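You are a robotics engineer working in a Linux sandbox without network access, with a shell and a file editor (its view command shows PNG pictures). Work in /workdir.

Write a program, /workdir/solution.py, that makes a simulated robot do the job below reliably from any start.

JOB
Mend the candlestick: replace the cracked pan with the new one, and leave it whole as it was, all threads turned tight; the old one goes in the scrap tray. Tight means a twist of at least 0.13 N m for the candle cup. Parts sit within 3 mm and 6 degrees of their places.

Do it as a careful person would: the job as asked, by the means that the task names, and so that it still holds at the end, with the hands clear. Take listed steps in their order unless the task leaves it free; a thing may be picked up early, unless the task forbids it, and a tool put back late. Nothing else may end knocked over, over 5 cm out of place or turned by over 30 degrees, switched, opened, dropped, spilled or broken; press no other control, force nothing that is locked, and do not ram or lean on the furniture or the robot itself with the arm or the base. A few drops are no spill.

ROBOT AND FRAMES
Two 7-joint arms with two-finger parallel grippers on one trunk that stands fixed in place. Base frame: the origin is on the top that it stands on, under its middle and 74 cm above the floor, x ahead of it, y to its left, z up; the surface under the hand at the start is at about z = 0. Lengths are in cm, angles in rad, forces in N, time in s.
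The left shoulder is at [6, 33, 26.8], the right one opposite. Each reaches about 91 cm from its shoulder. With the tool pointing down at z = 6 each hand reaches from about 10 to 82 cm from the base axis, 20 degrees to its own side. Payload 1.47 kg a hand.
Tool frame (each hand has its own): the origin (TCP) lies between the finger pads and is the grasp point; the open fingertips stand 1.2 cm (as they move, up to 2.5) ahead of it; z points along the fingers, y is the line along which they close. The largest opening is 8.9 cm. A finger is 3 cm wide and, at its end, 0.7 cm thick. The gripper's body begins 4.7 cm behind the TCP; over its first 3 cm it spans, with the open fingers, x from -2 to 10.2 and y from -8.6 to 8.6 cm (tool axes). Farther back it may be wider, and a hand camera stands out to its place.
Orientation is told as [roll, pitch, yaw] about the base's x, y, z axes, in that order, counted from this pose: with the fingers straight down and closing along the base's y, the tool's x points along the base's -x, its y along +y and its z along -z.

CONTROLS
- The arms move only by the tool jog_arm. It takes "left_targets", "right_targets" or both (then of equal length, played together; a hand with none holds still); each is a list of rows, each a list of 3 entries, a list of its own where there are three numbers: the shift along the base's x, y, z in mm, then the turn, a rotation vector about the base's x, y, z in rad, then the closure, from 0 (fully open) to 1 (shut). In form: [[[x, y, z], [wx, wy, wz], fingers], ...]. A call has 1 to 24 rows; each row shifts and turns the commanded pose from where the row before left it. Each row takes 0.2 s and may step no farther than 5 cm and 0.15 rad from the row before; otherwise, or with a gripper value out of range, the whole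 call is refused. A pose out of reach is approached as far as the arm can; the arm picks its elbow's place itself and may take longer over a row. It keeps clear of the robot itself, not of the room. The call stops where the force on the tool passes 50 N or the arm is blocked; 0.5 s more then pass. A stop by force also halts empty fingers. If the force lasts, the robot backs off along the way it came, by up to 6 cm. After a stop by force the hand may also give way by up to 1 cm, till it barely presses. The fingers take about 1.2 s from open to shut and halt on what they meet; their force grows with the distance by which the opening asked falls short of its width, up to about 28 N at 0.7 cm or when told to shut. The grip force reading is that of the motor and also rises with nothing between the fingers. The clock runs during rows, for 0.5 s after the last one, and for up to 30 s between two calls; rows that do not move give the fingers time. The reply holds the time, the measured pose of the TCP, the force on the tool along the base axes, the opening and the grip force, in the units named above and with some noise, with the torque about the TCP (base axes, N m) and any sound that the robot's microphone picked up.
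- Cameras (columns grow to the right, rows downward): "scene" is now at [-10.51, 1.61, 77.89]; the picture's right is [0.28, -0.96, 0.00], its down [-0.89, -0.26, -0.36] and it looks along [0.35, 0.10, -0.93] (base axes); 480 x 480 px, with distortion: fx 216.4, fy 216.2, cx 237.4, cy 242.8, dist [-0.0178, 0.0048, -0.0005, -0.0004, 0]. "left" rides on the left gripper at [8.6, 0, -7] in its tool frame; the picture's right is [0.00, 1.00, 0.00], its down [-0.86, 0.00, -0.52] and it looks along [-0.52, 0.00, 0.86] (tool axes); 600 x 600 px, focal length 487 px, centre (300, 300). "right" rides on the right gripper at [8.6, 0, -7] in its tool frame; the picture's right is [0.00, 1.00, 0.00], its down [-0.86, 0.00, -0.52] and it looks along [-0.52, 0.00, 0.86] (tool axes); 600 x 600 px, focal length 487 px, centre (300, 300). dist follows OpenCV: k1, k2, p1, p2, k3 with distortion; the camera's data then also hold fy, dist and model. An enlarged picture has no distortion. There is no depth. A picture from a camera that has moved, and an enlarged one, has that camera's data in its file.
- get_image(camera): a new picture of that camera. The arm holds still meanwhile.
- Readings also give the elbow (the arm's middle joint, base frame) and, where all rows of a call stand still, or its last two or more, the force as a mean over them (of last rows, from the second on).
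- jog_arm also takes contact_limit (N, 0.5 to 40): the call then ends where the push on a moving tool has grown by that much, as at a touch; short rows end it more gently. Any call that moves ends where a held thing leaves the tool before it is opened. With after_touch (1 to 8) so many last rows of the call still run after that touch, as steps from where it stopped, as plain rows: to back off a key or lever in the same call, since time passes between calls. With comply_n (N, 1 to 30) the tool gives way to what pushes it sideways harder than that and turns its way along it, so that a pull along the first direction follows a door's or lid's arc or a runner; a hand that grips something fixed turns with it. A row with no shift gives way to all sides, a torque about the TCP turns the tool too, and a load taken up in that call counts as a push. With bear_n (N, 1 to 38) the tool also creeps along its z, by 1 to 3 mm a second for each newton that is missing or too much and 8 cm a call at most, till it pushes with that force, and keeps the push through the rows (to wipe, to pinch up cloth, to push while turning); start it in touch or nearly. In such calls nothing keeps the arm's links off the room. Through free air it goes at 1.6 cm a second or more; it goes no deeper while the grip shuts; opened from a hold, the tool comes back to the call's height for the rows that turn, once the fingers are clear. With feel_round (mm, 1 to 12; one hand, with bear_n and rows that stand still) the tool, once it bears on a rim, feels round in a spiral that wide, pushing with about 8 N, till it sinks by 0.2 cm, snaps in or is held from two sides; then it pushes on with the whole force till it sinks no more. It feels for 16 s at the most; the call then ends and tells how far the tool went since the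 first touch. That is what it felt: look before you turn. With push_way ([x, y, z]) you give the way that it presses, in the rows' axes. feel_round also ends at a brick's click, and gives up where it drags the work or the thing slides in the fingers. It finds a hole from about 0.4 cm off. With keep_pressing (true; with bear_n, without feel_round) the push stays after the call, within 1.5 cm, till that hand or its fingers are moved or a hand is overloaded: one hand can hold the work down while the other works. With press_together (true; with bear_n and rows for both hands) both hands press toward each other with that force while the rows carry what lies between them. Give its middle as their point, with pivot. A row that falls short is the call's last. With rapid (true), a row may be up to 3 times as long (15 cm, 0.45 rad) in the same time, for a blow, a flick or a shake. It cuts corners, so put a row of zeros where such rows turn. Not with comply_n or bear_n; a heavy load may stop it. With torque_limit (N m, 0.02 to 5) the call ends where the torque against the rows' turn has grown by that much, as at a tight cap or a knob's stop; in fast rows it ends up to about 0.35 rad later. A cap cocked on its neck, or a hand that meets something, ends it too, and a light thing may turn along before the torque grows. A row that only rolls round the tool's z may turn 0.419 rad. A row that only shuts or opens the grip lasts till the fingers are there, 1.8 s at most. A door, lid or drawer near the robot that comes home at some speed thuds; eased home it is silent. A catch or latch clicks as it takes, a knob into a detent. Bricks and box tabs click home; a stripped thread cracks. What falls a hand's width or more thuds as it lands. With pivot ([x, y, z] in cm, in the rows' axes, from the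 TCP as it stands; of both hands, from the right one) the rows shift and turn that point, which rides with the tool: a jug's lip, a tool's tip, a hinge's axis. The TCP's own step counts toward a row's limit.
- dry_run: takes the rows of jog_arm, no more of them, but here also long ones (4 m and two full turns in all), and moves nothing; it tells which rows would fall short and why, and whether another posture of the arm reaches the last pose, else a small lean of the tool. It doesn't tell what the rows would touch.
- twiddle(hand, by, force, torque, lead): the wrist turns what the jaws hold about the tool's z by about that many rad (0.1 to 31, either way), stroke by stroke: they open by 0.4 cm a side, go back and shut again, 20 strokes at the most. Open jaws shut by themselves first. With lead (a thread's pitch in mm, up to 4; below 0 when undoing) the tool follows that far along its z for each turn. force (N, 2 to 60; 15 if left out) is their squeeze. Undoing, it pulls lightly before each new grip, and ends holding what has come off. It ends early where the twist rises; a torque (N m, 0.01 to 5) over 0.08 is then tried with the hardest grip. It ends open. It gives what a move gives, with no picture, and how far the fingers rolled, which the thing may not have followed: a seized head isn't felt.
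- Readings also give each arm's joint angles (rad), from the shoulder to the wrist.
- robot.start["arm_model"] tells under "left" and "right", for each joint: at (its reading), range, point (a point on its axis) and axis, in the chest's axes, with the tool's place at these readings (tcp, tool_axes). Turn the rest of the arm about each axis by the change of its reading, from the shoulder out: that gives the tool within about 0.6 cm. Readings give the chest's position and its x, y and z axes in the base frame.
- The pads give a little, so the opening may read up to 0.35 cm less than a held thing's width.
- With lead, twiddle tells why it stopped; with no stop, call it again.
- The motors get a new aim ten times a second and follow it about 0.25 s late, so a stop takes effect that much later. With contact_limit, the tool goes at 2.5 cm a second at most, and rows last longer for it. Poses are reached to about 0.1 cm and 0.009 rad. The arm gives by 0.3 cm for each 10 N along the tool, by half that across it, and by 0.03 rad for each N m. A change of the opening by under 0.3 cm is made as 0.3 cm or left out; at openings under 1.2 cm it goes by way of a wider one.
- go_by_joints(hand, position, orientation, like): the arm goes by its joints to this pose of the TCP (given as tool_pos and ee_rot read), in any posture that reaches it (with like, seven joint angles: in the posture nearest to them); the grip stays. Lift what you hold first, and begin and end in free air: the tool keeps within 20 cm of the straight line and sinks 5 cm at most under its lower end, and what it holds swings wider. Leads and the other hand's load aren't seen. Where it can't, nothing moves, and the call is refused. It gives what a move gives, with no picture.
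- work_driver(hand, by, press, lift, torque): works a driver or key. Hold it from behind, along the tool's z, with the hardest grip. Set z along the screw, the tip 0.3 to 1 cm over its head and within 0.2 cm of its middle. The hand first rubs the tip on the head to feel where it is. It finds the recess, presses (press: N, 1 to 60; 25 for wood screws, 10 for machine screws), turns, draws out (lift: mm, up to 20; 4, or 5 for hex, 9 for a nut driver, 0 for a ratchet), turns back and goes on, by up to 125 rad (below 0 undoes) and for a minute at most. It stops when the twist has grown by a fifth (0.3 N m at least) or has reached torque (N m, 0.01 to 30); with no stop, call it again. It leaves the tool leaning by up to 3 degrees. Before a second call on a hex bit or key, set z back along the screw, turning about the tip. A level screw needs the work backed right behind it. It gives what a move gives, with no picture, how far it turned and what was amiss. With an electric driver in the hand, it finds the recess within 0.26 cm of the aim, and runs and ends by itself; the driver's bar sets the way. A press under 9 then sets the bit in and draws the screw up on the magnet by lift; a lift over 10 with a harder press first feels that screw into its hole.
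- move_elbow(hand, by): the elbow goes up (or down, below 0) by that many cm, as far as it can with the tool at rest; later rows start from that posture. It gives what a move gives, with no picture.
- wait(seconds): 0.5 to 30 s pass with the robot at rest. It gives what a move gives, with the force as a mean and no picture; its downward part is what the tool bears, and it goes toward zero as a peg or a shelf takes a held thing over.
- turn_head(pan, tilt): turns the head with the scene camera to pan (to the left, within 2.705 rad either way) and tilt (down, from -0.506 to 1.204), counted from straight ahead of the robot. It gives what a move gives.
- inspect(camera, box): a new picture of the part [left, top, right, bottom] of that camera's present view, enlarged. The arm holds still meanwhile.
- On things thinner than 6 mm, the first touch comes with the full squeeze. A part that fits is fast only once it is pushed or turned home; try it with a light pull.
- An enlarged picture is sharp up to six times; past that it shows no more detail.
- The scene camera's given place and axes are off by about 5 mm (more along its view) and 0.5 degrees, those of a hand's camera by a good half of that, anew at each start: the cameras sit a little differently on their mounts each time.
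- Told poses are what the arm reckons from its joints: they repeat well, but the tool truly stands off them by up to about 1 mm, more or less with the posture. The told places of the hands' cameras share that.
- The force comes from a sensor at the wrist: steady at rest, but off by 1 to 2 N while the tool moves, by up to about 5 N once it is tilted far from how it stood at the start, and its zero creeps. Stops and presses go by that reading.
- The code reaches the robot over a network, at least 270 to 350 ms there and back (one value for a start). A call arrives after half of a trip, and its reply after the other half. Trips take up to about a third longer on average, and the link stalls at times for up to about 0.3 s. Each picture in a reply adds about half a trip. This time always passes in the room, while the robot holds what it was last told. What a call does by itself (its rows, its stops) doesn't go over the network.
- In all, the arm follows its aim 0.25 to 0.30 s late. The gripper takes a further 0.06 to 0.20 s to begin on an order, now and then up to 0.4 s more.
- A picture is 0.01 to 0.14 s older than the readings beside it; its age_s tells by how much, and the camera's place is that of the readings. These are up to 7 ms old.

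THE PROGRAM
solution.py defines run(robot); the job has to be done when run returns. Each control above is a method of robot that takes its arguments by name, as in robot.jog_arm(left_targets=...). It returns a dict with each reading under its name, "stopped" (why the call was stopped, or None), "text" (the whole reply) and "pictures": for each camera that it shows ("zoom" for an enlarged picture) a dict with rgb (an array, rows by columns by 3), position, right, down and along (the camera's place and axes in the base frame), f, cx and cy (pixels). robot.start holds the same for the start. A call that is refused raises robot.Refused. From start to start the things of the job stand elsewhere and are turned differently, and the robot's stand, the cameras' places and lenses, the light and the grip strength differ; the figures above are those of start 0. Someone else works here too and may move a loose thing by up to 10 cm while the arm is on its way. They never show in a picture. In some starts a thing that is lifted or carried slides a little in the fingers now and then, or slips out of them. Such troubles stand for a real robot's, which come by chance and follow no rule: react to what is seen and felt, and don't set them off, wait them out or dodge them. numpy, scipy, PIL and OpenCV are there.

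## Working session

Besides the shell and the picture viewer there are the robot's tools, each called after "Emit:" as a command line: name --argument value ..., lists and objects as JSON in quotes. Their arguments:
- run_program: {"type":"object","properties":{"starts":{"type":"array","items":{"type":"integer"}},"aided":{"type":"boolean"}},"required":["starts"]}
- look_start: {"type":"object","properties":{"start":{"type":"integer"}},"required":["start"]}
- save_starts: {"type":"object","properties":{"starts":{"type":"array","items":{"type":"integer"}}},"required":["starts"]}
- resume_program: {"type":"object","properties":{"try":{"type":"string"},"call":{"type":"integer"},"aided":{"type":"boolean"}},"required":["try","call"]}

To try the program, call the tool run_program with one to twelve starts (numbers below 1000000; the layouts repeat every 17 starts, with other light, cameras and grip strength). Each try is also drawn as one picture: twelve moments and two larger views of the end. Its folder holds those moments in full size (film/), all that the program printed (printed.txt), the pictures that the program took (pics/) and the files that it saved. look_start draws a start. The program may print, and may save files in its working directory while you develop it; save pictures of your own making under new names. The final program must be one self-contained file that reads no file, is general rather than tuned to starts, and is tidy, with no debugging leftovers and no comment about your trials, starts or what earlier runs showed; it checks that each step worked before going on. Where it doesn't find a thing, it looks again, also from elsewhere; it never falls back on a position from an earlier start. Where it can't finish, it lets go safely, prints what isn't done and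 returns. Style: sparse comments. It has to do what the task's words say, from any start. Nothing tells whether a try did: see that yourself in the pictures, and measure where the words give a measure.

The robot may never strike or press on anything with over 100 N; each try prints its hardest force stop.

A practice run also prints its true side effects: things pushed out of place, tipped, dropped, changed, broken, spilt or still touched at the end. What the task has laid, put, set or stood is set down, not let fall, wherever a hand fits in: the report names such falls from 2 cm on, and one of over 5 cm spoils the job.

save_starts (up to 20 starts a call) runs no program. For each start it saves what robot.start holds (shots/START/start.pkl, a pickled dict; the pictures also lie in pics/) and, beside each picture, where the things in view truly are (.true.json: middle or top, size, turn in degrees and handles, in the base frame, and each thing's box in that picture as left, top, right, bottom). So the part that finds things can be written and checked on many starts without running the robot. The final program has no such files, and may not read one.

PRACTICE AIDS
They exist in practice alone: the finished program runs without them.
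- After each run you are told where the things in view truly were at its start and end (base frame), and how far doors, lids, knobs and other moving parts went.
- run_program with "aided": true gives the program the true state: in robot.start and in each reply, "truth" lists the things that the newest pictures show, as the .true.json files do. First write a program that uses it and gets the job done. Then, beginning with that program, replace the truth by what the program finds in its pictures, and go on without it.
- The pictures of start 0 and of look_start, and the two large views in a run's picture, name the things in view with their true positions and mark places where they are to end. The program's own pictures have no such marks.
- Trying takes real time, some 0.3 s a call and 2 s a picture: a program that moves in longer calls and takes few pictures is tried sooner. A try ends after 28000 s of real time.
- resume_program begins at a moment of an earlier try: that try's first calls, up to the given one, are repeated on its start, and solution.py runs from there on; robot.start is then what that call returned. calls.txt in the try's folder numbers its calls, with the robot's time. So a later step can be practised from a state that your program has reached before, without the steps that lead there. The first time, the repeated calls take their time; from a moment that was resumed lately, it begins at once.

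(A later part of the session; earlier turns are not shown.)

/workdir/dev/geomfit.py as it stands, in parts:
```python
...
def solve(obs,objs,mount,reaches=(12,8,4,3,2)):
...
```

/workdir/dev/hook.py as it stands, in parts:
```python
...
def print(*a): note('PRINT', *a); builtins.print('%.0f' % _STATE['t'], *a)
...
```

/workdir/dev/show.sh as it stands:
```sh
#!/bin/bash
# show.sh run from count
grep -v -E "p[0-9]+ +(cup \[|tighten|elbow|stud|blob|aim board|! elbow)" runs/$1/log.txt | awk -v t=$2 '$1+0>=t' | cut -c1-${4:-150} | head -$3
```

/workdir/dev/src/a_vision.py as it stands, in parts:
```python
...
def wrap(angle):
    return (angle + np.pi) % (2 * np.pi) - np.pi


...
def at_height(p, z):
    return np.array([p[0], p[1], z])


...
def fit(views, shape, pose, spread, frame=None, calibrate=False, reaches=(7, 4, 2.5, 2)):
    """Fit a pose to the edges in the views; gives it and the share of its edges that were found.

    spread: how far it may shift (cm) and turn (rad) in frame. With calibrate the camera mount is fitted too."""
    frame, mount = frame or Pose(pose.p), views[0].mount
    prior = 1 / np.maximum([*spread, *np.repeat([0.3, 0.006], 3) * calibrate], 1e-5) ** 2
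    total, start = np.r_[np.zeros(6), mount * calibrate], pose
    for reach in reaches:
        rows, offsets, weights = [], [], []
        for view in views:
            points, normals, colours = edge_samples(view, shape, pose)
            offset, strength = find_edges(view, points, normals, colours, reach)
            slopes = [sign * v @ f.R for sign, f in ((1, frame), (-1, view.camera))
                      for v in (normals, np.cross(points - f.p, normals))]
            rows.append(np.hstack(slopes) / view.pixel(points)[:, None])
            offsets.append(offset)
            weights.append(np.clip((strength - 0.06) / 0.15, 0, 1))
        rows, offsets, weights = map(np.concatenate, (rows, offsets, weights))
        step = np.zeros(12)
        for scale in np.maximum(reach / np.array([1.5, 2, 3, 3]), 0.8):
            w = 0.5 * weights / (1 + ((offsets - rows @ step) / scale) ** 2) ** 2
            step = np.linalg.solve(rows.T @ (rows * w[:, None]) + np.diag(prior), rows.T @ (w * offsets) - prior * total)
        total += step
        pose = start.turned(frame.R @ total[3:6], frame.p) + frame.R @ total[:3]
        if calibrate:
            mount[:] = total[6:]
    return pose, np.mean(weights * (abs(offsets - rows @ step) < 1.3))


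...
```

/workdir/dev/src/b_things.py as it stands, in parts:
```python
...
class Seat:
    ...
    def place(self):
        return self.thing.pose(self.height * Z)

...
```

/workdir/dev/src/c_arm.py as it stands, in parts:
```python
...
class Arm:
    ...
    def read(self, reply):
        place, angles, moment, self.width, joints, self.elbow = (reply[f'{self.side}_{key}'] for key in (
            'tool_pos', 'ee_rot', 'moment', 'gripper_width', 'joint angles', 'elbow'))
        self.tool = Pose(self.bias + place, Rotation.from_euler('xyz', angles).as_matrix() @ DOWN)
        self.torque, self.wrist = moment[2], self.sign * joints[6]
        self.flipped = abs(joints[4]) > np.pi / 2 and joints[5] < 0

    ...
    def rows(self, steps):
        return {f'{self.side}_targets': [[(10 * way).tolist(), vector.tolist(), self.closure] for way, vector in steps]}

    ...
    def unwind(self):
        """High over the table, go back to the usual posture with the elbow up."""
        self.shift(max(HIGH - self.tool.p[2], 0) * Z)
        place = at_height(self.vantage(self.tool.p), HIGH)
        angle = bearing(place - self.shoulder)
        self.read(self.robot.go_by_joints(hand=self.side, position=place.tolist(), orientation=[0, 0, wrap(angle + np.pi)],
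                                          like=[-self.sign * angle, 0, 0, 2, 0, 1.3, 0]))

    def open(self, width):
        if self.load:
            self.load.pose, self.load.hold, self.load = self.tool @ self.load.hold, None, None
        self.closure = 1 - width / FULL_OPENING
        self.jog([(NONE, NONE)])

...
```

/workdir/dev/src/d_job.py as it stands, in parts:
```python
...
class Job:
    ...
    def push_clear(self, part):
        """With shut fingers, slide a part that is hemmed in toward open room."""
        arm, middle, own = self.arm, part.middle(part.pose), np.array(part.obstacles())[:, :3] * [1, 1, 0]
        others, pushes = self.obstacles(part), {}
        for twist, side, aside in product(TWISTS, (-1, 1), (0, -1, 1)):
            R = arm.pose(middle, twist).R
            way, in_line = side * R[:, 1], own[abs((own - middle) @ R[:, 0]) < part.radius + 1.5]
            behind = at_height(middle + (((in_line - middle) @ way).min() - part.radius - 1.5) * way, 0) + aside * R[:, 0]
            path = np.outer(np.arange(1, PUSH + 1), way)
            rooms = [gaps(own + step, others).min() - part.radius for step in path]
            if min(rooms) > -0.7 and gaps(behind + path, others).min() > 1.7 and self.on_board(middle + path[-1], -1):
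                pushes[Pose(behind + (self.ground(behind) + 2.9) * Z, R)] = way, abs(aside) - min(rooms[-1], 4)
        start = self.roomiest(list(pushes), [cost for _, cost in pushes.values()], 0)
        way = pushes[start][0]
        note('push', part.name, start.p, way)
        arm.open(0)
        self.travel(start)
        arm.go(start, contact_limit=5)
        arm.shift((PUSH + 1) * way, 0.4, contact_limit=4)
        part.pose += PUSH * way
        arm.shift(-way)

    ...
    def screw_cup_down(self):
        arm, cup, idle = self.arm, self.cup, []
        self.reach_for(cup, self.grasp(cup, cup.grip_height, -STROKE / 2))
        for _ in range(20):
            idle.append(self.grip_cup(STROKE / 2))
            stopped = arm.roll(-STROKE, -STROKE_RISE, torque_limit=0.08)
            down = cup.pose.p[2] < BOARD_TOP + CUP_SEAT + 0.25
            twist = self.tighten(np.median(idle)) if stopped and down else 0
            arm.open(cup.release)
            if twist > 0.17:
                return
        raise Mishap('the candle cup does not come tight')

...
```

```bash
cd /workdir && cp -r dev/src dev/src_bak2 && python - <<'EOF'
def sub(path, a, b):
    s = open(path).read(); assert s.count(a) == 1, (path, a); open(path, 'w').write(s.replace(a, b))
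sub('dev/src/a_vision.py',
"""            step = np.linalg.solve(rows.T @ (rows * w[:, None]) + np.diag(prior), rows.T @ (w * offsets) - prior * total)
""",
"""            weighted = rows.T * w
            step = np.linalg.solve(weighted @ rows + np.diag(prior), weighted @ offsets - prior * total)
""")
sub('dev/src/c_arm.py',
"""        self.read(self.robot.go_by_joints(hand=self.side, position=place.tolist(), orientation=[0, 0, wrap(angle + np.pi)],
                                          like=[-self.sign * angle, 0, 0, 2, 0, 1.3, 0]))
""",
"""        self.read(self.robot.go_by_joints(hand=self.side, position=place.tolist(),
                                          orientation=[0, 0, wrap(angle + np.pi)],
                                          like=[-self.sign * angle, 0, 0, 2, 0, 1.3, 0]))
""")
sub('dev/src/d_job.py',
"""            behind = at_height(middle + (((in_line - middle) @ way).min() - part.radius - 1.5) * way, 0) + aside * R[:, 0]
""",
"""            back = ((in_line - middle) @ way).min() - part.radius - 1.5
            behind = at_height(middle + back * way + aside * R[:, 0], 0)
""")
sub('dev/src/d_job.py',
"""        arm, cup, idle = self.arm, self.cup, []
""",
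"""        arm, cup, idle, firm = self.arm, self.cup, [], 0
""")
sub('dev/src/d_job.py',
"""            if twist > 0.17:
                return
""",
"""            firm += twist > 0.15
            if twist > 0.17 or firm > 1:
                return
""")
EOF
python dev/build.py x_slip
```

```text
1473 lines
```

Emit:
run_program --starts '[167,168,169,170,171,172,173,174,175,176,177,178]'

```text
start 167: the program ran to its end; ended at 1101 s after 600 calls; force stops 0; side effects: none; picture: runs/054_start167/film.png
truly, at the start (base frame, cm): candlestick stem middle [32.9, 4.4, 7.6], turned -67.0 degrees; new pan middle [24.2, 23.7, 1.6], turned -31.0 degrees; red candle middle [32.9, 4.4, 21.0], turned -67.0 degrees; candle cup middle [32.9, 4.4, 15.3], turned -67.0 degrees; cracked pan middle [32.9, 4.4, 13.4], turned -67.0 degrees; scrap tray top [25.4, -17.0, 1.3], turned -97.0 degrees; scrap tray middle [25.4, -17.0, 2.2], turned -97.0 degrees; candlestick project board middle [31.7, 0.3, 1.5], turned -97.0 degrees; candlestick leaflet middle [62.0, 2.4, 13.3], turned -90.0 degrees
truly, at the end (base frame, cm): candlestick stem middle [32.9, 4.4, 7.6], turned -67.0 degrees; new pan middle [32.9, 4.3, 13.4], turned 40.0 degrees; red candle middle [32.9, 4.4, 21.0], turned 20.0 degrees; candle cup middle [32.9, 4.4, 15.3], turned 124.0 degrees; cracked pan middle [25.0, -16.8, 2.0], turned -101.0 degrees; scrap tray top [25.4, -17.0, 1.3], turned -97.0 degrees; candlestick project board middle [31.7, 0.3, 1.5], turned -97.0 degrees; candlestick leaflet middle [62.0, 2.4, 13.3], turned -90.0 degrees
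92 The candle slipped out of the fingers.
258 The candle cup slipped out of the fingers.
442 The new pan slipped out of the fingers.
559 The candle cup slipped out of the fingers.
930 The candle slipped out of the fingers.
975 The candle slipped out of the fingers.
1101 The candlestick is mended.

start 168: the program ran to its end; ended at 1157 s after 638 calls; force stops 0; side effects: none; picture: runs/054_start168/film.png
truly, at the start (base frame, cm): candlestick stem middle [33.0, 9.6, 7.6], turned -156.0 degrees; new pan middle [20.1, 15.6, 1.6], turned -55.0 degrees; red candle middle [33.0, 9.6, 21.0], turned -156.0 degrees; candle cup middle [33.0, 9.6, 15.3], turned -156.0 degrees; cracked pan middle [33.0, 9.6, 13.4], turned -156.0 degrees; scrap tray top [23.8, -12.1, 1.3], turned -99.0 degrees; candlestick leaflet middle [60.5, 4.9, 13.3], turned -91.0 degrees; scrap tray middle [23.8, -12.1, 2.2], turned -99.0 degrees; candlestick project board middle [30.6, 5.1, 1.5], turned -99.0 degrees
truly, at the end (base frame, cm): candlestick stem middle [33.1, 9.5, 7.6], turned -159.0 degrees; new pan middle [33.1, 9.6, 13.4], turned 38.0 degrees; red candle middle [33.1, 9.5, 21.0], turned 119.0 degrees; candle cup middle [33.1, 9.5, 15.3], turned -62.0 degrees; cracked pan middle [23.5, -12.1, 2.0], turned 100.0 degrees; scrap tray top [23.8, -12.1, 1.3], turned -99.0 degrees; candlestick project board middle [30.6, 5.1, 1.5], turned -99.0 degrees; candlestick leaflet middle [60.5, 4.9, 13.3], turned -91.0 degrees
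92 The candle slipped out of the fingers.
327 The cracked pan slipped out of the fingers.
415 The cracked pan has moved.
621 The new pan slipped out of the fingers.
947 The candle slipped out of the fingers.
1156 The candlestick is mended.

start 169: the program ran to its end; ended at 993 s after 554 calls; force stops 0; side effects: none; picture: runs/054_start169/film.png
truly, at the start (base frame, cm): candlestick stem middle [31.8, -7.6, 7.6], turned -46.0 degrees; new pan middle [19.7, 11.0, 1.6], turned -56.0 degrees; red candle middle [31.8, -7.6, 21.0], turned -46.0 degrees; candle cup middle [31.8, -7.6, 15.3], turned -46.0 degrees; cracked pan middle [31.8, -7.6, 13.4], turned -46.0 degrees; scrap tray top [26.5, -30.6, 1.3], turned -93.0 degrees; candlestick project board middle [31.4, -12.8, 1.5], turned -93.0 degrees; scrap tray middle [26.5, -30.6, 2.2], turned -93.0 degrees
truly, at the end (base frame, cm): candlestick stem middle [31.8, -7.7, 7.6], turned -46.0 degrees; new pan middle [31.8, -7.7, 13.4], turned -133.0 degrees; red candle middle [31.8, -7.7, 21.0], turned -46.0 degrees; candle cup middle [31.8, -7.7, 15.3], turned 54.0 degrees; cracked pan middle [26.3, -30.4, 2.0], turned -160.0 degrees; scrap tray top [26.5, -30.6, 1.3], turned -93.0 degrees; candlestick project board middle [31.4, -12.9, 1.5], turned -93.0 degrees; scrap tray middle [26.5, -30.6, 2.2], turned -93.0 degrees; candlestick leaflet middle [60.3, -15.9, 13.3], turned -93.0 degrees
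336 The cracked pan slipped out of the fingers.
431 The cracked pan has moved.
610 The new pan slipped out of the fingers.
993 The candlestick is mended.

start 170: the program ran to its end; ended at 1604 s after 829 calls; force stops 0; side effects: none; picture: runs/054_start170/film.png
truly, at the start (base frame, cm): candlestick stem middle [20.4, 3.6, 7.6], turned -83.0 degrees; new pan middle [24.7, 31.3, 1.6], turned -53.0 degrees; red candle middle [20.4, 3.6, 21.0], turned -83.0 degrees; candle cup middle [20.4, 3.6, 15.3], turned -83.0 degrees; cracked pan middle [20.4, 3.6, 13.4], turned -83.0 degrees; scrap tray top [22.4, -12.4, 1.3], turned -91.0 degrees; candlestick leaflet middle [52.5, 0.6, 13.3], turned -88.0 degrees; candlestick project board middle [26.6, 5.5, 1.5], turned -91.0 degrees
truly, at the end (base frame, cm): candlestick stem middle [20.4, 3.5, 7.6], turned -86.0 degrees; new pan middle [20.4, 3.5, 13.4], turned 22.0 degrees; red candle middle [20.4, 3.5, 21.0], turned 69.0 degrees; candle cup middle [20.4, 3.5, 15.3], turned 130.0 degrees; cracked pan middle [22.2, -12.4, 2.0], turned -47.0 degrees; scrap tray top [22.4, -12.4, 1.3], turned -91.0 degrees; candlestick project board middle [26.6, 5.5, 1.5], turned -91.0 degrees; scrap tray middle [22.4, -12.4, 2.2], turned -91.0 degrees
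100 The candle slipped out of the fingers.
328 The candle cup slipped out of the fingers.
514 The cracked pan slipped out of the fingers.
671 The new pan slipped out of the fingers.
989 The candle cup is not to be seen.
1441 The candle slipped out of the fingers.
1604 The candlestick is mended.

start 171: the program ran to its end; ended at 890 s after 503 calls; force stops 0; side effects: none; picture: runs/054_start171/film.png
truly, at the start (base frame, cm): candlestick stem middle [36.2, -4.1, 7.6], turned -112.0 degrees; new pan middle [31.3, 9.4, 1.6], turned 134.0 degrees; red candle middle [36.2, -4.1, 21.0], turned -112.0 degrees; candle cup middle [36.2, -4.1, 15.3], turned -112.0 degrees; cracked pan middle [36.2, -4.1, 13.4], turned -112.0 degrees; scrap tray top [19.3, -12.6, 1.3], turned 179.0 degrees; candlestick leaflet middle [60.3, -15.9, 13.3], turned -88.0 degrees
truly, at the end (base frame, cm): candlestick stem middle [36.2, -4.2, 7.6], turned -113.0 degrees; new pan middle [36.3, -4.3, 13.4], turned -145.0 degrees; red candle middle [36.2, -4.2, 21.0], turned 141.0 degrees; candle cup middle [36.2, -4.2, 15.3], turned -24.0 degrees; cracked pan middle [19.3, -12.6, 2.0], turned -81.0 degrees; scrap tray top [19.3, -12.5, 1.3], turned -180.0 degrees; candlestick project board middle [31.7, -9.8, 1.5], turned -94.0 degrees; candlestick leaflet middle [60.3, -15.9, 13.3], turned -88.0 degrees; scrap tray middle [19.3, -12.5, 2.2], turned -180.0 degrees
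88 The candle slipped out of the fingers.
324 The cracked pan slipped out of the fingers.
760 The candle slipped out of the fingers.
890 The candlestick is mended.

start 172: the program ran to its end; ended at 1710 s after 979 calls; force stops 0; side effects: none; picture: runs/054_start172/film.png
truly, at the start (base frame, cm): candlestick stem middle [23.9, -2.6, 7.6], turned -127.0 degrees; new pan middle [29.7, 16.8, 1.6], turned -167.0 degrees; red candle middle [23.9, -2.6, 21.0], turned -127.0 degrees; candle cup middle [23.9, -2.6, 15.3], turned -127.0 degrees; cracked pan middle [23.9, -2.6, 13.4], turned -127.0 degrees; scrap tray top [25.3, -23.5, 1.3], turned -92.0 degrees; candlestick leaflet middle [59.0, 0.8, 13.3], turned -86.0 degrees; candlestick project board middle [29.8, -5.6, 1.5], turned -92.0 degrees
truly, at the end (base frame, cm): candlestick stem middle [21.8, -0.6, 7.6], turned -45.0 degrees; new pan middle [21.9, -0.7, 13.4], turned 120.0 degrees; red candle middle [21.8, -0.6, 21.0], turned 103.0 degrees; candle cup middle [21.8, -0.6, 15.3], turned 57.0 degrees; cracked pan middle [25.5, -23.5, 2.0], turned 68.0 degrees; scrap tray top [25.3, -23.6, 1.3], turned -92.0 degrees; candlestick project board middle [29.8, -5.7, 1.5], turned -92.0 degrees
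295 The candle cup slipped out of the fingers.
584 The candle cup does not come off its thread.
923 The cracked pan slipped out of the fingers.
1035 The candlestick does not take the new pan.
1119 The candle cup slipped out of the fingers.
1406 The candle slipped out of the fingers.
1542 The candle slipped out of the fingers.
1709 The candlestick is mended.

start 173: the program ran to its end; ended at 1772 s after 1019 calls; force stops 0; side effects: none; picture: runs/054_start173/film.png
truly, at the start (base frame, cm): candlestick stem middle [26.1, 0.7, 7.6], turned -90.0 degrees; new pan middle [24.9, 20.3, 1.6], turned -101.0 degrees; red candle middle [26.1, 0.7, 21.0], turned -90.0 degrees; candle cup middle [26.1, 0.7, 15.3], turned -90.0 degrees; cracked pan middle [26.1, 0.7, 13.4], turned -90.0 degrees; scrap tray top [23.7, -21.5, 1.3], turned -100.0 degrees; candlestick leaflet middle [61.5, -3.0, 13.3], turned -91.0 degrees; candlestick project board middle [30.8, -4.5, 1.5], turned -100.0 degrees; scrap tray middle [23.7, -21.5, 2.2], turned -100.0 degrees
truly, at the end (base frame, cm): candlestick stem middle [26.2, 0.6, 7.6], turned -89.0 degrees; new pan middle [59.5, 13.8, 1.0], turned -27.0 degrees; red candle middle [40.1, 14.1, 6.8], turned -61.0 degrees; candle cup middle [34.1, -2.1, 2.3], turned -81.0 degrees; cracked pan middle [23.5, -21.4, 2.0], turned 16.0 degrees; scrap tray top [23.7, -21.5, 1.3], turned -100.0 degrees
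110 The hand met something on its way.
120 The hand met something on its way.
130 The hand met something on its way.
140 The hand met something on its way.
150 The hand met something on its way.
321 The candle cup slipped out of the fingers.
434 The cracked pan slipped out of the fingers.
650 The new pan has moved.
722 The new pan slipped out of the fingers.
915 The left elbow would swing too wide.
1200 The new pan is not to be seen.
1484 The new pan is not to be seen.
1768 The new pan is not to be seen.
1772 Not done: fit new pan, screw cup on, put candle in.

start 174: the program ran to its end; ended at 1336 s after 686 calls; force stops 0; side effects: none; picture: runs/054_start174/film.png
truly, at the start (base frame, cm): candlestick stem middle [37.6, 1.2, 7.6], turned -128.0 degrees; new pan middle [21.3, 11.2, 1.6], turned 78.0 degrees; red candle middle [37.6, 1.2, 21.0], turned -128.0 degrees; candle cup middle [37.6, 1.2, 15.3], turned -128.0 degrees; cracked pan middle [37.6, 1.2, 13.4], turned -128.0 degrees; scrap tray top [27.9, -16.1, 1.3], turned -89.0 degrees; candlestick leaflet middle [57.9, -2.3, 13.3], turned -90.0 degrees; scrap tray middle [27.9, -16.1, 2.2], turned -89.0 degrees
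truly, at the end (base frame, cm): candlestick stem middle [37.7, 1.2, 7.6], turned -128.0 degrees; new pan middle [37.7, 1.2, 13.4], turned 156.0 degrees; red candle middle [37.6, 1.2, 21.0], turned -56.0 degrees; candle cup middle [37.7, 1.2, 15.3], turned -68.0 degrees; cracked pan middle [27.6, -16.1, 2.0], turned -110.0 degrees; scrap tray top [28.0, -16.1, 1.3], turned -89.0 degrees; candlestick leaflet middle [57.9, -2.3, 13.3], turned -90.0 degrees; candlestick project board middle [31.7, 2.0, 1.5], turned -89.0 degrees; scrap tray middle [28.0, -16.1, 2.2], turned -89.0 degrees
96 The candle slipped out of the fingers.
288 The candle cup slipped out of the fingers.
398 The cracked pan slipped out of the fingers.
545 The left hand has no way there.
572 The right hand has no way there.
599 The left hand has no way there.
686 The right hand has no way there.
714 The left hand has no way there.
744 The right hand has no way there.
1336 The candlestick is mended.

start 175: the program ran to its end; ended at 1064 s after 602 calls; force stops 0; side effects: none; picture: runs/054_start175/film.png
truly, at the start (base frame, cm): candlestick stem middle [35.2, 8.9, 7.6], turned -104.0 degrees; new pan middle [23.3, 9.2, 1.6], turned 153.0 degrees; red candle middle [35.2, 8.9, 21.0], turned -104.0 degrees; candle cup middle [35.2, 8.9, 15.3], turned -104.0 degrees; cracked pan middle [35.2, 8.9, 13.4], turned -104.0 degrees; scrap tray top [27.8, -11.3, 1.3], turned -91.0 degrees; candlestick leaflet middle [58.4, 0.5, 13.3], turned -89.0 degrees; scrap tray middle [27.8, -11.3, 2.2], turned -91.0 degrees
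truly, at the end (base frame, cm): candlestick stem middle [35.3, 8.8, 7.6], turned -104.0 degrees; new pan middle [35.3, 8.8, 13.4], turned 167.0 degrees; red candle middle [35.2, 8.9, 21.0], turned -51.0 degrees; candle cup middle [35.3, 8.8, 15.3], turned 179.0 degrees; cracked pan middle [27.8, -11.2, 2.0], turned -11.0 degrees; scrap tray top [27.8, -11.3, 1.3], turned -91.0 degrees; candlestick leaflet middle [58.4, 0.5, 13.3], turned -89.0 degrees; candlestick project board middle [32.2, 6.6, 1.5], turned -91.0 degrees; scrap tray middle [27.8, -11.3, 2.2], turned -91.0 degrees
353 The cracked pan slipped out of the fingers.
600 The candle cup slipped out of the fingers.
856 The candle slipped out of the fingers.
1064 The candlestick is mended.

start 176: the program ran to its end; ended at 1189 s after 691 calls; force stops 0; side effects: none; picture: runs/054_start176/film.png
truly, at the start (base frame, cm): candlestick stem middle [30.6, 6.5, 7.6], turned -105.0 degrees; new pan middle [24.1, 28.5, 1.6], turned 147.0 degrees; red candle middle [30.6, 6.5, 21.0], turned -105.0 degrees; candle cup middle [30.6, 6.5, 15.3], turned -105.0 degrees; cracked pan middle [30.6, 6.5, 13.4], turned -105.0 degrees; scrap tray top [23.5, -7.2, 1.3], turned -100.0 degrees; candlestick leaflet middle [61.9, 1.6, 13.3], turned -90.0 degrees; scrap tray middle [23.5, -7.2, 2.2], turned -100.0 degrees; candlestick project board middle [30.5, 9.9, 1.5], turned -100.0 degrees
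truly, at the end (base frame, cm): candlestick stem middle [30.6, 6.4, 7.6], turned -106.0 degrees; new pan middle [30.6, 6.4, 13.4], turned -131.0 degrees; red candle middle [30.7, 6.4, 21.0], turned -35.0 degrees; candle cup middle [30.6, 6.4, 15.3], turned 73.0 degrees; cracked pan middle [23.4, -7.2, 2.0], turned 103.0 degrees; scrap tray top [23.5, -7.2, 1.3], turned -100.0 degrees; candlestick project board middle [30.5, 9.8, 1.5], turned -100.0 degrees; scrap tray middle [23.5, -7.2, 2.2], turned -100.0 degrees; candlestick leaflet middle [61.9, 1.6, 13.3], turned -90.0 degrees
92 The candle slipped out of the fingers.
273 The candle cup slipped out of the fingers.
381 The cracked pan slipped out of the fingers.
574 The new pan slipped out of the fingers.
744 The candle cup slipped out of the fingers.
1054 The candle slipped out of the fingers.
1189 The candlestick is mended.

start 177: the program ran to its end; ended at 1218 s after 660 calls; force stops 0; side effects: none; picture: runs/054_start177/film.png
truly, at the start (base frame, cm): candlestick stem middle [29.1, 3.5, 7.6], turned -94.0 degrees; new pan middle [15.8, 5.8, 1.6], turned 81.0 degrees; red candle middle [29.1, 3.5, 21.0], turned -94.0 degrees; candle cup middle [29.1, 3.5, 15.3], turned -94.0 degrees; cracked pan middle [29.1, 3.5, 13.4], turned -94.0 degrees; scrap tray top [22.0, -11.0, 1.3], turned -94.0 degrees; candlestick leaflet middle [55.9, 3.5, 13.3], turned -87.0 degrees; candlestick project board middle [27.3, 6.7, 1.5], turned -94.0 degrees
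truly, at the end (base frame, cm): candlestick stem middle [29.1, 3.4, 7.6], turned -95.0 degrees; new pan middle [29.1, 3.4, 13.4], turned 141.0 degrees; red candle middle [29.0, 3.4, 21.0], turned 29.0 degrees; candle cup middle [29.0, 3.4, 15.3], turned -14.0 degrees; cracked pan middle [21.7, -10.9, 2.0], turned -77.0 degrees; scrap tray top [22.0, -11.0, 1.3], turned -94.0 degrees; candlestick project board middle [27.4, 6.7, 1.5], turned -94.0 degrees; candlestick leaflet middle [55.9, 3.5, 13.3], turned -87.0 degrees; scrap tray middle [22.0, -11.0, 2.2], turned -94.0 degrees
100 The candle slipped out of the fingers.
290 The candle cup slipped out of the fingers.
474 The cracked pan slipped out of the fingers.
584 The new pan slipped out of the fingers.
798 The candle cup has moved.
1084 The candle slipped out of the fingers.
1218 The candlestick is mended.

start 178: the program ran to its end; ended at 1171 s after 651 calls; force stops 0; side effects: none; picture: runs/054_start178/film.png
truly, at the start (base frame, cm): candlestick stem middle [25.1, -8.6, 7.6], turned -94.0 degrees; new pan middle [25.9, 18.9, 1.6], turned -17.0 degrees; red candle middle [25.1, -8.6, 21.0], turned -94.0 degrees; candle cup middle [25.1, -8.6, 15.3], turned -94.0 degrees; cracked pan middle [25.1, -8.6, 13.4], turned -94.0 degrees; scrap tray top [21.7, -22.0, 1.3], turned -93.0 degrees; candlestick leaflet middle [56.7, -1.8, 13.3], turned -89.0 degrees; mirror leaflet middle [57.9, -2.0, 81.3], turned -90.0 degrees; scrap tray middle [21.7, -22.0, 2.2], turned -93.0 degrees; candlestick project board middle [26.7, -4.2, 1.5], turned -93.0 degrees
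truly, at the end (base frame, cm): candlestick stem middle [25.1, -8.7, 7.6], turned -95.0 degrees; new pan middle [25.1, -8.7, 13.4], turned -53.0 degrees; red candle middle [25.2, -8.7, 21.0], turned 71.0 degrees; candle cup middle [25.1, -8.7, 15.3], turned 5.0 degrees; cracked pan middle [21.6, -21.8, 2.0], turned -142.0 degrees; scrap tray top [21.7, -22.0, 1.3], turned -93.0 degrees; candlestick project board middle [26.7, -4.2, 1.5], turned -93.0 degrees; scrap tray middle [21.7, -22.0, 2.2], turned -93.0 degrees
88 The candle slipped out of the fingers.
269 The candle cup slipped out of the fingers.
378 The cracked pan slipped out of the fingers.
524 The new pan slipped out of the fingers.
704 The candle cup slipped out of the fingers.
1031 The candle slipped out of the fingers.
1171 The candlestick is mended.
```

```bash
cd /workdir && grep -v -E "p[0-9]+ +(tighten|elbow|stud|blob|aim board|! elbow)" runs/054_start172/log.txt | awk '$1+0>=255' | cut -c1-130 | head -64
```

```text
 260.5 c143 p42 stroke 12.581 False 1.600 -0.010
 265.2 c147 p44 cup [-0.01 -0.08 12.63] 0.166 0.764 0.000
 274.2 c150 p44 stroke 12.630 False 1.600 -0.010
 279.1 c154 p46 cup [-0.   -0.12 12.65] 0.358 0.753 -0.010
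 288.1 c157 p46 stroke 12.648 False 1.602 -0.010
 293.6 c159 p46 DROP candle cup [23.94 -2.73 20.7 ]
 295.4 c160 p46 PRINT The candle cup slipped out of the fingers.
 302.7 c167 p49 examine candle cup [24.41 -3.07  0.91] 90.412 0.277 [ 0.47 -0.35  0.01]
 316.7 c173 p52 examine candlestick [23.97 -2.7   0.9 ] 0.000 0.696 [ 0.   -0.05 -0.  ]
 323.5 c179 p55 examine candle cup [24.   -2.74 13.58] 0.593 0.605 [ 0.03 -0.03  0.48]
 335.1 c183 p56 reach candle cup [-0.04  0.06 -0.03] 0.792 [ 0.01  0.01 -0.04]
 340.4 c187 p58 cup [-0.01 -0.02 12.63] 0.361 0.767 -0.010
 345.3 c190 p58 stroke 12.626 True -1.530 -0.020
 347.0 c191 p58 lift stopped candle cup 4 0.000
 348.8 c192 p58 lift stopped candle cup 6 0.000
 350.9 c193 p58 lift stopped candle cup 8 0.000
 355.2 c198 p60 cup [-0.   -0.01 12.67] 0.216 0.781 -0.010
 360.4 c201 p60 stroke 12.666 True -1.414 -0.010
 362.0 c202 p60 lift stopped candle cup 4 0.000
 363.9 c203 p60 lift stopped candle cup 6 0.000
 366.1 c204 p60 lift stopped candle cup 8 0.040
 370.6 c209 p62 cup [-0.01  0.1  12.65] 0.335 0.788 0.000
 375.5 c212 p62 stroke 12.650 True -1.444 0.010
 377.4 c213 p62 lift stopped candle cup 4 0.000
 379.3 c214 p62 lift stopped candle cup 6 0.000
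 381.4 c215 p62 lift stopped candle cup 8 0.020
 386.3 c220 p64 cup [-0.02  0.31 12.65] 0.321 0.797 -0.010
 391.4 c223 p64 stroke 12.653 True -1.336 -0.020
 393.2 c224 p64 lift stopped candle cup 4 0.000
 395.3 c225 p64 lift stopped candle cup 6 0.040
 397.4 c226 p64 lift stopped candle cup 8 0.030
 402.2 c231 p66 cup [-0.04  0.43 12.64] 0.306 0.791 -0.010
 407.1 c234 p66 stroke 12.642 True -1.460 -0.030
 409.0 c235 p66 lift stopped candle cup 4 0.000
 411.1 c236 p66 lift stopped candle cup 6 0.000
 413.2 c237 p66 lift stopped candle cup 8 0.020
 418.1 c242 p68 cup [-0.22  0.49 12.65] 0.243 0.744 -0.010
 423.1 c245 p68 stroke 12.646 True -1.436 0.000
 424.9 c246 p68 lift stopped candle cup 4 0.000
 427.1 c247 p68 lift stopped candle cup 6 0.020
 429.1 c248 p68 lift stopped candle cup 8 0.040
 434.0 c253 p70 cup [-0.23  0.74 12.66] 0.249 0.769 -0.010
 438.9 c256 p70 stroke 12.659 True -1.490 0.000
 440.5 c257 p70 lift stopped candle cup 4 0.000
 442.4 c258 p70 lift stopped candle cup 6 0.000
 444.5 c259 p70 lift stopped candle cup 8 0.000
 449.1 c264 p72 cup [-0.22  0.8  12.66] 0.231 0.812 -0.020
 454.0 c267 p72 stroke 12.658 True -1.490 0.000
 455.7 c268 p72 lift stopped candle cup 4 0.000
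 457.6 c269 p72 lift stopped candle cup 6 -0.010
 459.6 c270 p72 lift stopped candle cup 8 0.000
 464.0 c275 p74 cup [-0.28  0.87 12.63] 0.373 0.674 -0.020
 468.9 c278 p74 stroke 12.629 True -1.380 -0.020
 470.6 c279 p74 lift stopped candle cup 4 0.000
 472.6 c280 p74 lift stopped candle cup 6 0.030
 474.7 c281 p74 lift stopped candle cup 8 0.030
 479.0 c286 p76 cup [-0.51  0.83 12.64] 0.143 0.768 -0.010
 484.0 c289 p76 stroke 12.642 True -1.374 -0.050
 486.0 c290 p76 lift stopped candle cup 4 -0.010
 488.1 c291 p76 lift stopped candle cup 6 -0.010
 490.1 c292 p76 lift stopped candle cup 8 -0.010
 494.8 c297 p78 cup [-0.49  1.   12.67] 0.248 0.759 -0.020
 499.8 c300 p78 stroke 12.674 True -1.430 0.000
 501.5 c301 p78 lift stopped candle cup 4 0.010
```

```bash
cd /workdir && dev/show.sh 054_start173 84 22 170; echo ...; dev/show.sh 054_start173 715 36 130
```

```text
  86.8 c52 p15 reach candle [0.01 0.03 0.09] 0.620 [0.03 0.02 0.  ]
  96.7 c58 p16 held candle [ 0.02 -0.02  8.29] -0.039 0.500 1.920
  96.7 c58 p16 room 2.610 0.001 [ 0.  0. -0.] 0
  99.2 c60 p16 DROP candle [28.84  3.29 29.39]
 109.7 c63 p16 PRINT The hand met something on its way.
 109.7 c63 p16 room 2.610 0.001 [ 0.  0. -0.] 0
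 119.9 c67 p16 PRINT The hand met something on its way.
 119.9 c67 p16 room 2.610 0.001 [ 0.  0. -0.] 0
 130.1 c71 p16 PRINT The hand met something on its way.
 130.1 c71 p16 room 2.610 0.001 [ 0.  0. -0.] 0
 140.2 c75 p16 PRINT The hand met something on its way.
 140.2 c75 p16 room 2.610 0.001 [ 0.  0. -0.] 0
 150.5 c79 p16 PRINT The hand met something on its way.
 150.5 c79 p16 room 2.610 0.001 [ 0.  0. -0.] 0
 160.9 c84 p17 held candle [ 0.02 -0.03 11.97] -0.026 0.372 1.820
 160.9 c84 p17 aim wooden block [0. 0. 0.] 1
 168.9 c89 p19 lowered candle True 0.401 [ 0.08 -0.03  0.4 ] 0.000
 182.2 c98 p22 examine candle [40.11 14.01  0.9 ] 0.141 0.594 [-0.14 -0.08 -0.4 ]
 182.2 c98 p22 holds candle [-0.06 -0.11  0.  ] 0.141
 182.2 c98 p22 DONE take_candle_out
 190.8 c104 p25 examine candle cup [26.15  0.57 13.13] 0.492 0.576 [ 0.01 -0.04  0.03]
 195.8 c108 p26 reach candle cup [0.03 0.02 0.03] 0.696 [ 0.03 -0.02 -0.02]
...
 717.2 c398 p124 held new pan [ 0.08 -0.04  2.35] -1.392 0.703 5.760
 717.2 c398 p124 room 6.394 0.001 [ 0.02  0.01 -0.  ] 0
 719.7 c400 p124   ! (heard: thud)
 719.7 c400 p124 DROP new pan [26.21  7.31 19.71]
 721.9 c401 p124 PRINT The new pan slipped out of the fingers.
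 730.0 c407 p127 examine new pan [24.21  5.22  3.06] 159.355 0.071 [-2.01 -2.05  2.16]
 741.4 c414 p130 examine candlestick [26.19  0.52  0.9 ] 0.000 0.795 [-0.02 -0.03  0.  ]
 748.4 c420 p133 examine new pan [27.96 -1.11  2.4 ] 47.880 0.152 [  1.77  -1.64 -10.3 ]
 765.4 c432 p139 examine new pan [33.77 -0.73  1.42] 24.120 0.096 [-0.05 -0.09  0.52]
 775.2 c438 p142 examine new pan [20.25 -5.    2.07] 161.398 0.116 [ 0.63 -1.77 -0.19]
 784.8 c444 p145 examine new pan [23.66  0.77  2.3 ] 51.562 0.180 [1.19 0.25 0.03]
 794.5 c450 p148 examine new pan [28.38 -0.44  2.3 ] 45.852 0.134 [-0.14  0.3   1.4 ]
 821.9 c466 p152 examine new pan [29.77  0.45  3.92] 134.743 0.127 [1.07 1.05 3.02]
 831.2 c472 p155 examine new pan [24.33  2.18  2.61] 52.369 0.173 [1.18 1.58 0.35]
 849.2 c484 p161 examine new pan [27.16  2.78  0.32] 9.689 0.092 [-0.54  0.08 -0.58]
 859.4 c490 p164 examine new pan [43.4   9.17  1.86] 172.551 0.079 [-2.7  -1.03 -0.4 ]
 870.1 c496 p167 examine new pan [24.99  2.49  0.99] 175.576 0.116 [ 0.99 -0.41  0.09]
 879.8 c502 p170 examine new pan [22.85  4.65  2.67] 150.661 0.086 [ 2.55 -2.7   0.4 ]
 891.9 c509 p173 examine new pan [23.6   0.45  2.51] 52.663 0.159 [0.6  1.45 1.61]
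 902.9 c515 p176 examine new pan [ 11.86 -29.74   1.02] 38.964 0.098 [ 1.16  1.01 -1.24]
 915.2 c519 p177 PRINT The left elbow would swing too wide.
 941.0 c534 p180 examine new pan [24.02  5.3   2.49] 176.414 0.100 [-2.2  -1.96  1.59]
 951.4 c540 p183 examine candlestick [26.24  0.53  0.9 ] 0.000 0.788 [ 0.05  0.   -0.  ]
 958.3 c546 p186 examine new pan [24.53 -1.25  2.33] 49.128 0.166 [ -1.71  -1.77 -10.37]
 975.4 c558 p192 examine new pan [23.68  0.29  2.32] 52.893 0.172 [3.15 1.72 1.42]
 987.2 c565 p195 examine new pan [26.37 -2.07  2.35] 53.250 0.165 [-2.45  0.97  1.45]
1011.9 c578 p199 examine new pan [30.19 -3.25  1.43] 56.351 0.167 [ 1.49 -2.55  0.53]
1022.4 c584 p202 examine new pan [23.68  0.4   2.4 ] 52.804 0.167 [ 0.53 -0.2   0.13]
1040.7 c596 p208 examine new pan [29.16 -1.64  3.11] 146.106 0.109 [-0.44  1.26  2.21]
1050.5 c602 p211 examine new pan [23.69  0.78  2.4 ] 53.015 0.157 [-0.41  1.98  1.5 ]
1078.6 c617 p214 examine new pan [  7.21 -28.38   2.06] 149.250 0.129 [-2.29 -1.08 -0.2 ]
1106.8 c632 p217 examine new pan [23.7   0.43  2.32] 51.526 0.136 [ 0.6  -2.07  1.42]
1128.2 c645 p223 examine new pan [28.28  1.94  2.36] 50.783 0.160 [-0.12  2.24  1.46]
1137.8 c651 p226 examine new pan [25.36  2.71  2.51] 172.992 0.149 [-1.54 -0.29  0.25]
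1158.5 c664 p232 examine new pan [26.32  2.96  2.34] 48.563 0.147 [-1.78  1.86  1.44]
1168.4 c670 p235 examine new pan [24.25 20.81  1.87] 60.365 0.093 [ 3.65 -0.04 -0.4 ]
```

```bash
cd /workdir && grep -v -E "p[0-9]+ +(tighten|elbow|stud|blob|aim board|! elbow|lift stopped candle cup [46])" runs/054_start172/log.txt | awk '$1+0>=560' | cut -c1-110 | head -62; grep -n "stroke.*True" runs/0[345]*/log.txt | cut -d/ -f2 | sort | uniq -c
```

```text
 564.9 c347 p86 lift stopped candle cup 8 -0.020
 569.3 c352 p88 cup [-0.75  1.34 12.67] 0.309 0.775 -0.020
 574.4 c355 p88 stroke 12.668 True -1.480 -0.040
 580.3 c358 p88 lift stopped candle cup 8 0.010
 583.9 c360 p88 PRINT The candle cup does not come off its thread.
 591.2 c367 p91 examine candle cup [23.23 -1.13 13.55] 0.467 0.729 [ 0.01  0.23 -0.02]
 598.2 c371 p92 reach candle cup [ 0.01  0.05 -0.  ] 0.764 [-0.03  0.04 -0.02]
 603.2 c375 p94 cup [-0.73  1.6  12.66] 0.266 0.772 -0.010
 608.3 c378 p94 stroke 12.662 True -1.474 -0.020
 614.3 c381 p94 lift stopped candle cup 8 0.020
 618.9 c386 p96 cup [-0.75  1.64 12.66] 0.252 0.741 -0.020
 623.9 c389 p96 stroke 12.656 True -1.469 -0.010
 629.6 c392 p96 lift stopped candle cup 8 -0.010
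 634.1 c397 p98 cup [-0.95  1.66 12.67] 0.185 0.728 -0.010
 639.0 c400 p98 stroke 12.666 True -1.412 -0.030
 644.8 c403 p98 lift stopped candle cup 8 0.030
 650.1 c408 p100 cup [-1.15  1.68 12.64] 0.117 0.738 -0.020
 655.1 c411 p100 stroke 12.638 True -1.452 0.010
 660.8 c414 p100 lift stopped candle cup 8 0.010
 665.8 c419 p102 cup [-1.39  1.71 12.68] 0.072 0.736 -0.010
 670.9 c422 p102 stroke 12.682 True -1.398 -0.010
 676.5 c425 p102 lift stopped candle cup 8 -0.010
 680.9 c430 p104 cup [-1.5   1.78 12.64] 0.302 0.753 -0.020
 685.7 c433 p104 stroke 12.640 True -1.432 -0.010
 691.7 c436 p104 lift stopped candle cup 8 0.000
 696.1 c441 p106 cup [-1.67  1.82 12.65] 0.206 0.758 -0.020
 701.0 c444 p106 stroke 12.655 True -1.448 -0.020
 706.8 c447 p106 lift stopped candle cup 8 0.000
 711.2 c452 p108 cup [-1.62  1.85 12.67] 0.094 0.730 -0.010
 716.2 c455 p108 stroke 12.669 True -1.441 -0.010
 721.7 c458 p108 lift stopped candle cup 8 0.020
 726.2 c463 p110 cup [-1.77  1.91 12.65] 0.123 0.784 -0.020
 731.0 c466 p110 stroke 12.654 True -1.473 -0.010
 736.6 c469 p110 lift stopped candle cup 8 0.010
 741.0 c474 p112 cup [-1.83  1.94 12.67] 0.199 0.775 -0.020
 746.0 c477 p112 stroke 12.671 True -1.420 -0.020
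 752.0 c480 p112 lift stopped candle cup 8 0.010
 756.4 c485 p114 cup [-1.81  1.94 12.68] 0.156 0.815 -0.010
 761.6 c488 p114 stroke 12.677 True -1.456 -0.010
 767.0 c491 p114 lift stopped candle cup 8 0.000
 771.5 c496 p116 cup [-1.9   1.97 12.67] 0.217 0.736 -0.020
 776.4 c499 p116 stroke 12.672 True -1.450 -0.010
 782.7 c502 p116 lift stopped candle cup 8 0.020
 787.0 c507 p118 cup [-1.92  1.98 12.64] 0.093 0.787 -0.020
 791.7 c510 p118 stroke 12.645 True -1.472 -0.040
 797.3 c513 p118 lift stopped candle cup 8 0.000
 801.7 c518 p120 cup [-1.99  2.   12.67] 0.234 0.736 -0.020
 806.7 c521 p120 stroke 12.673 True -1.377 0.000
 812.1 c524 p120 lift stopped candle cup 8 0.010
 816.4 c529 p122 cup [-1.97  1.94 12.65] 0.237 0.774 -0.030
 821.4 c532 p122 stroke 12.652 True -1.458 -0.010
 827.0 c535 p122 lift stopped candle cup 8 0.000
 831.4 c540 p124 cup [-2.07  2.03 12.65] 0.262 0.781 -0.020
 836.3 c543 p124 stroke 12.653 True -1.424 -0.030
 846.3 c549 p125 held candle cup [-0.05 -0.01  4.12] 0.031 0.556 2.880
 846.3 c549 p125 room 2.161 0.000 [-0. -0.  0.] 0
 857.4 c553 p126 held candle cup [-0.03 -0.01  4.22] -0.187 0.610 2.880
 862.1 c554 p126 lowered candle cup True -0.131 [-0.07 -0.1  -0.13] 0.000
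 875.6 c563 p129 examine candle cup [ 37.76 -10.29   0.92] 0.468 0.776 [0.04 0.09 0.15]
 875.6 c563 p129 holds candle cup [-0.03 -0.01  0.02] 0.468
 875.6 c563 p129 DONE take_cup_off
 883.2 c569 p132 examine scrap tray [ 25.4 -23.6   0.9] 0.000 0.588 [ 0.4 -0.8  0. ]
      1 050_start162
     32 054_start172
```

```bash
cd /workdir && sed -n '186,191p' runs/054_start172/calls.txt; cat > solution.py <<'EOF'
import numpy as np
def run(robot):
    def show(tag, r):
        T = {t['name']: t for t in robot.get_image(camera='left')['truth']}
        print(tag, 'M', r['left_moment'][2], 'F', r['left_force'], 'w', r['left_gripper_width'], 'z', r['left_tool_pos'][2], 'yaw', r['left_ee_rot'][2],
              [(T[n]['yaw'], T[n].get('tilt')) for n in ('candle cup', 'candlestick stem') if n in T], T['candle cup']['foot_top_z'][0], (r['stopped'] or '')[:30])
    for a in [0.03] * 5 + [-0.1] * 6 + [0.1] * 10:
        rows = [[[0, 0, 0], [0, 0, a], 1.0]] + [[[0, 0, 0], [0, 0, 0], 1.0]] * 3
        show(a, robot.jog_arm(left_targets=rows))
EOF
```

```text
186 340.4 s jog_arm
187 340.8 s get_image
188 342.2 s jog_arm
189 344.0 s jog_arm
190 345.3 s jog_arm
191 347.0 s jog_arm
```

Emit:
resume_program --try "054_start172" --call 189 --aided true

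```text
start 172: the program ran to its end; ended at 393 s after 42 calls; force stops 0; side effects: cs cup is still touched; picture: runs/055_start172/film.png
truly, at the start (base frame, cm): candlestick stem middle [23.9, -2.6, 7.6], turned -127.0 degrees; new pan middle [29.7, 16.8, 1.6], turned -167.0 degrees; red candle middle [23.9, -2.6, 21.0], turned -127.0 degrees; candle cup middle [23.9, -2.6, 15.3], turned -127.0 degrees; cracked pan middle [23.9, -2.6, 13.4], turned -127.0 degrees; scrap tray top [25.3, -23.5, 1.3], turned -92.0 degrees; candlestick leaflet middle [59.0, 0.8, 13.3], turned -86.0 degrees; candlestick project board middle [29.8, -5.6, 1.5], turned -92.0 degrees
truly, at the end (base frame, cm): candlestick stem middle [23.9, -2.7, 7.6], turned -121.0 degrees; new pan middle [29.7, 16.8, 1.6], turned -167.0 degrees; red candle middle [36.2, 14.2, 6.8], turned -96.0 degrees; candle cup middle [23.9, -2.7, 15.8], turned -54.0 degrees; cracked pan middle [23.9, -2.7, 13.4], turned -121.0 degrees; scrap tray top [25.3, -23.5, 1.3], turned -92.0 degrees; candlestick project board middle [29.8, -5.6, 1.5], turned -92.0 degrees; scrap tray middle [25.3, -23.5, 2.2], turned -92.0 degrees; candlestick leaflet middle [59.0, 0.8, 13.3], turned -86.0 degrees
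0.03 M -0.02 F [1.2, -0.1, -0.3] w 2.88 z 17.68 yaw 0.469 [(-84.0, 0), (-127.0, 0)] 13.6 
0.03 M -0.29 F [1.2, -0.1, -0.4] w 2.88 z 17.68 yaw 0.485 [(-83.0, 0), (-127.0, 0)] 13.6 
0.03 M -0.28 F [1.0, -0.4, -0.3] w 2.88 z 17.68 yaw 0.515 [(-82.0, 0), (-125.0, 0)] 13.6 
0.03 M -0.34 F [0.9, 0.0, -0.3] w 2.88 z 17.68 yaw 0.55 [(-80.0, 0), (-123.0, 0)] 13.6 
0.03 M -0.21 F [-1.0, -1.5, -0.5] w 2.88 z 17.68 yaw 0.579 [(-78.0, 0), (-122.0, 0)] 13.6 
-0.1 M 0.0 F [0.3, -3.2, -0.2] w 2.88 z 17.68 yaw 0.487 [(-83.0, 0), (-121.0, 0)] 13.6 
-0.1 M 0.01 F [0.5, -3.1, -0.4] w 2.88 z 17.69 yaw 0.387 [(-89.0, 0), (-121.0, 0)] 13.6 
-0.1 M -0.04 F [0.8, -0.4, -0.2] w 2.88 z 17.68 yaw 0.288 [(-95.0, 0), (-121.0, 0)] 13.6 
-0.1 M 0.0 F [0.9, -1.2, -0.4] w 2.88 z 17.68 yaw 0.188 [(-100.0, 0), (-121.0, 0)] 13.6 
-0.1 M -0.01 F [1.3, -2.8, -0.1] w 2.88 z 17.68 yaw 0.089 [(-106.0, 0), (-121.0, 0)] 13.6 
-0.1 M -0.02 F [1.1, -0.4, -0.6] w 2.88 z 17.67 yaw -0.014 [(-112.0, 0), (-121.0, 0)] 13.6 
0.1 M -0.02 F [0.8, -0.5, 0.0] w 2.88 z 17.68 yaw 0.087 [(-106.0, 0), (-121.0, 0)] 13.6 
0.1 M -0.02 F [1.1, 0.0, 0.1] w 2.88 z 17.68 yaw 0.185 [(-100.0, 0), (-121.0, 0)] 13.6 
0.1 M 0.0 F [0.5, -0.6, -0.3] w 2.88 z 17.68 yaw 0.29 [(-94.0, 0), (-121.0, 0)] 13.6 
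0.1 M 0.0 F [0.9, -0.5, -0.4] w 2.88 z 17.68 yaw 0.387 [(-89.0, 0), (-121.0, 0)] 13.6 
0.1 M -0.02 F [0.7, -0.2, -0.2] w 2.88 z 17.68 yaw 0.489 [(-83.0, 0), (-121.0, 0)] 13.6 
0.1 M -0.02 F [0.8, -0.1, -0.5] w 2.88 z 17.68 yaw 0.585 [(-77.0, 0), (-121.0, 0)] 13.6 
0.1 M -0.02 F [0.8, -0.5, -0.3] w 2.88 z 17.68 yaw 0.688 [(-71.0, 0), (-121.0, 0)] 13.6 
0.1 M -0.01 F [0.9, -0.2, -0.2] w 2.88 z 17.68 yaw 0.785 [(-66.0, 0), (-121.0, 0)] 13.6 
0.1 M -0.01 F [1.1, -0.4, -0.3] w 2.88 z 17.68 yaw 0.887 [(-60.0, 0), (-121.0, 0)] 13.6 
0.1 M -0.01 F [1.1, -0.3, -0.3] w 2.88 z 17.68 yaw 0.986 [(-54.0, 0), (-121.0, 0)] 13.6
```

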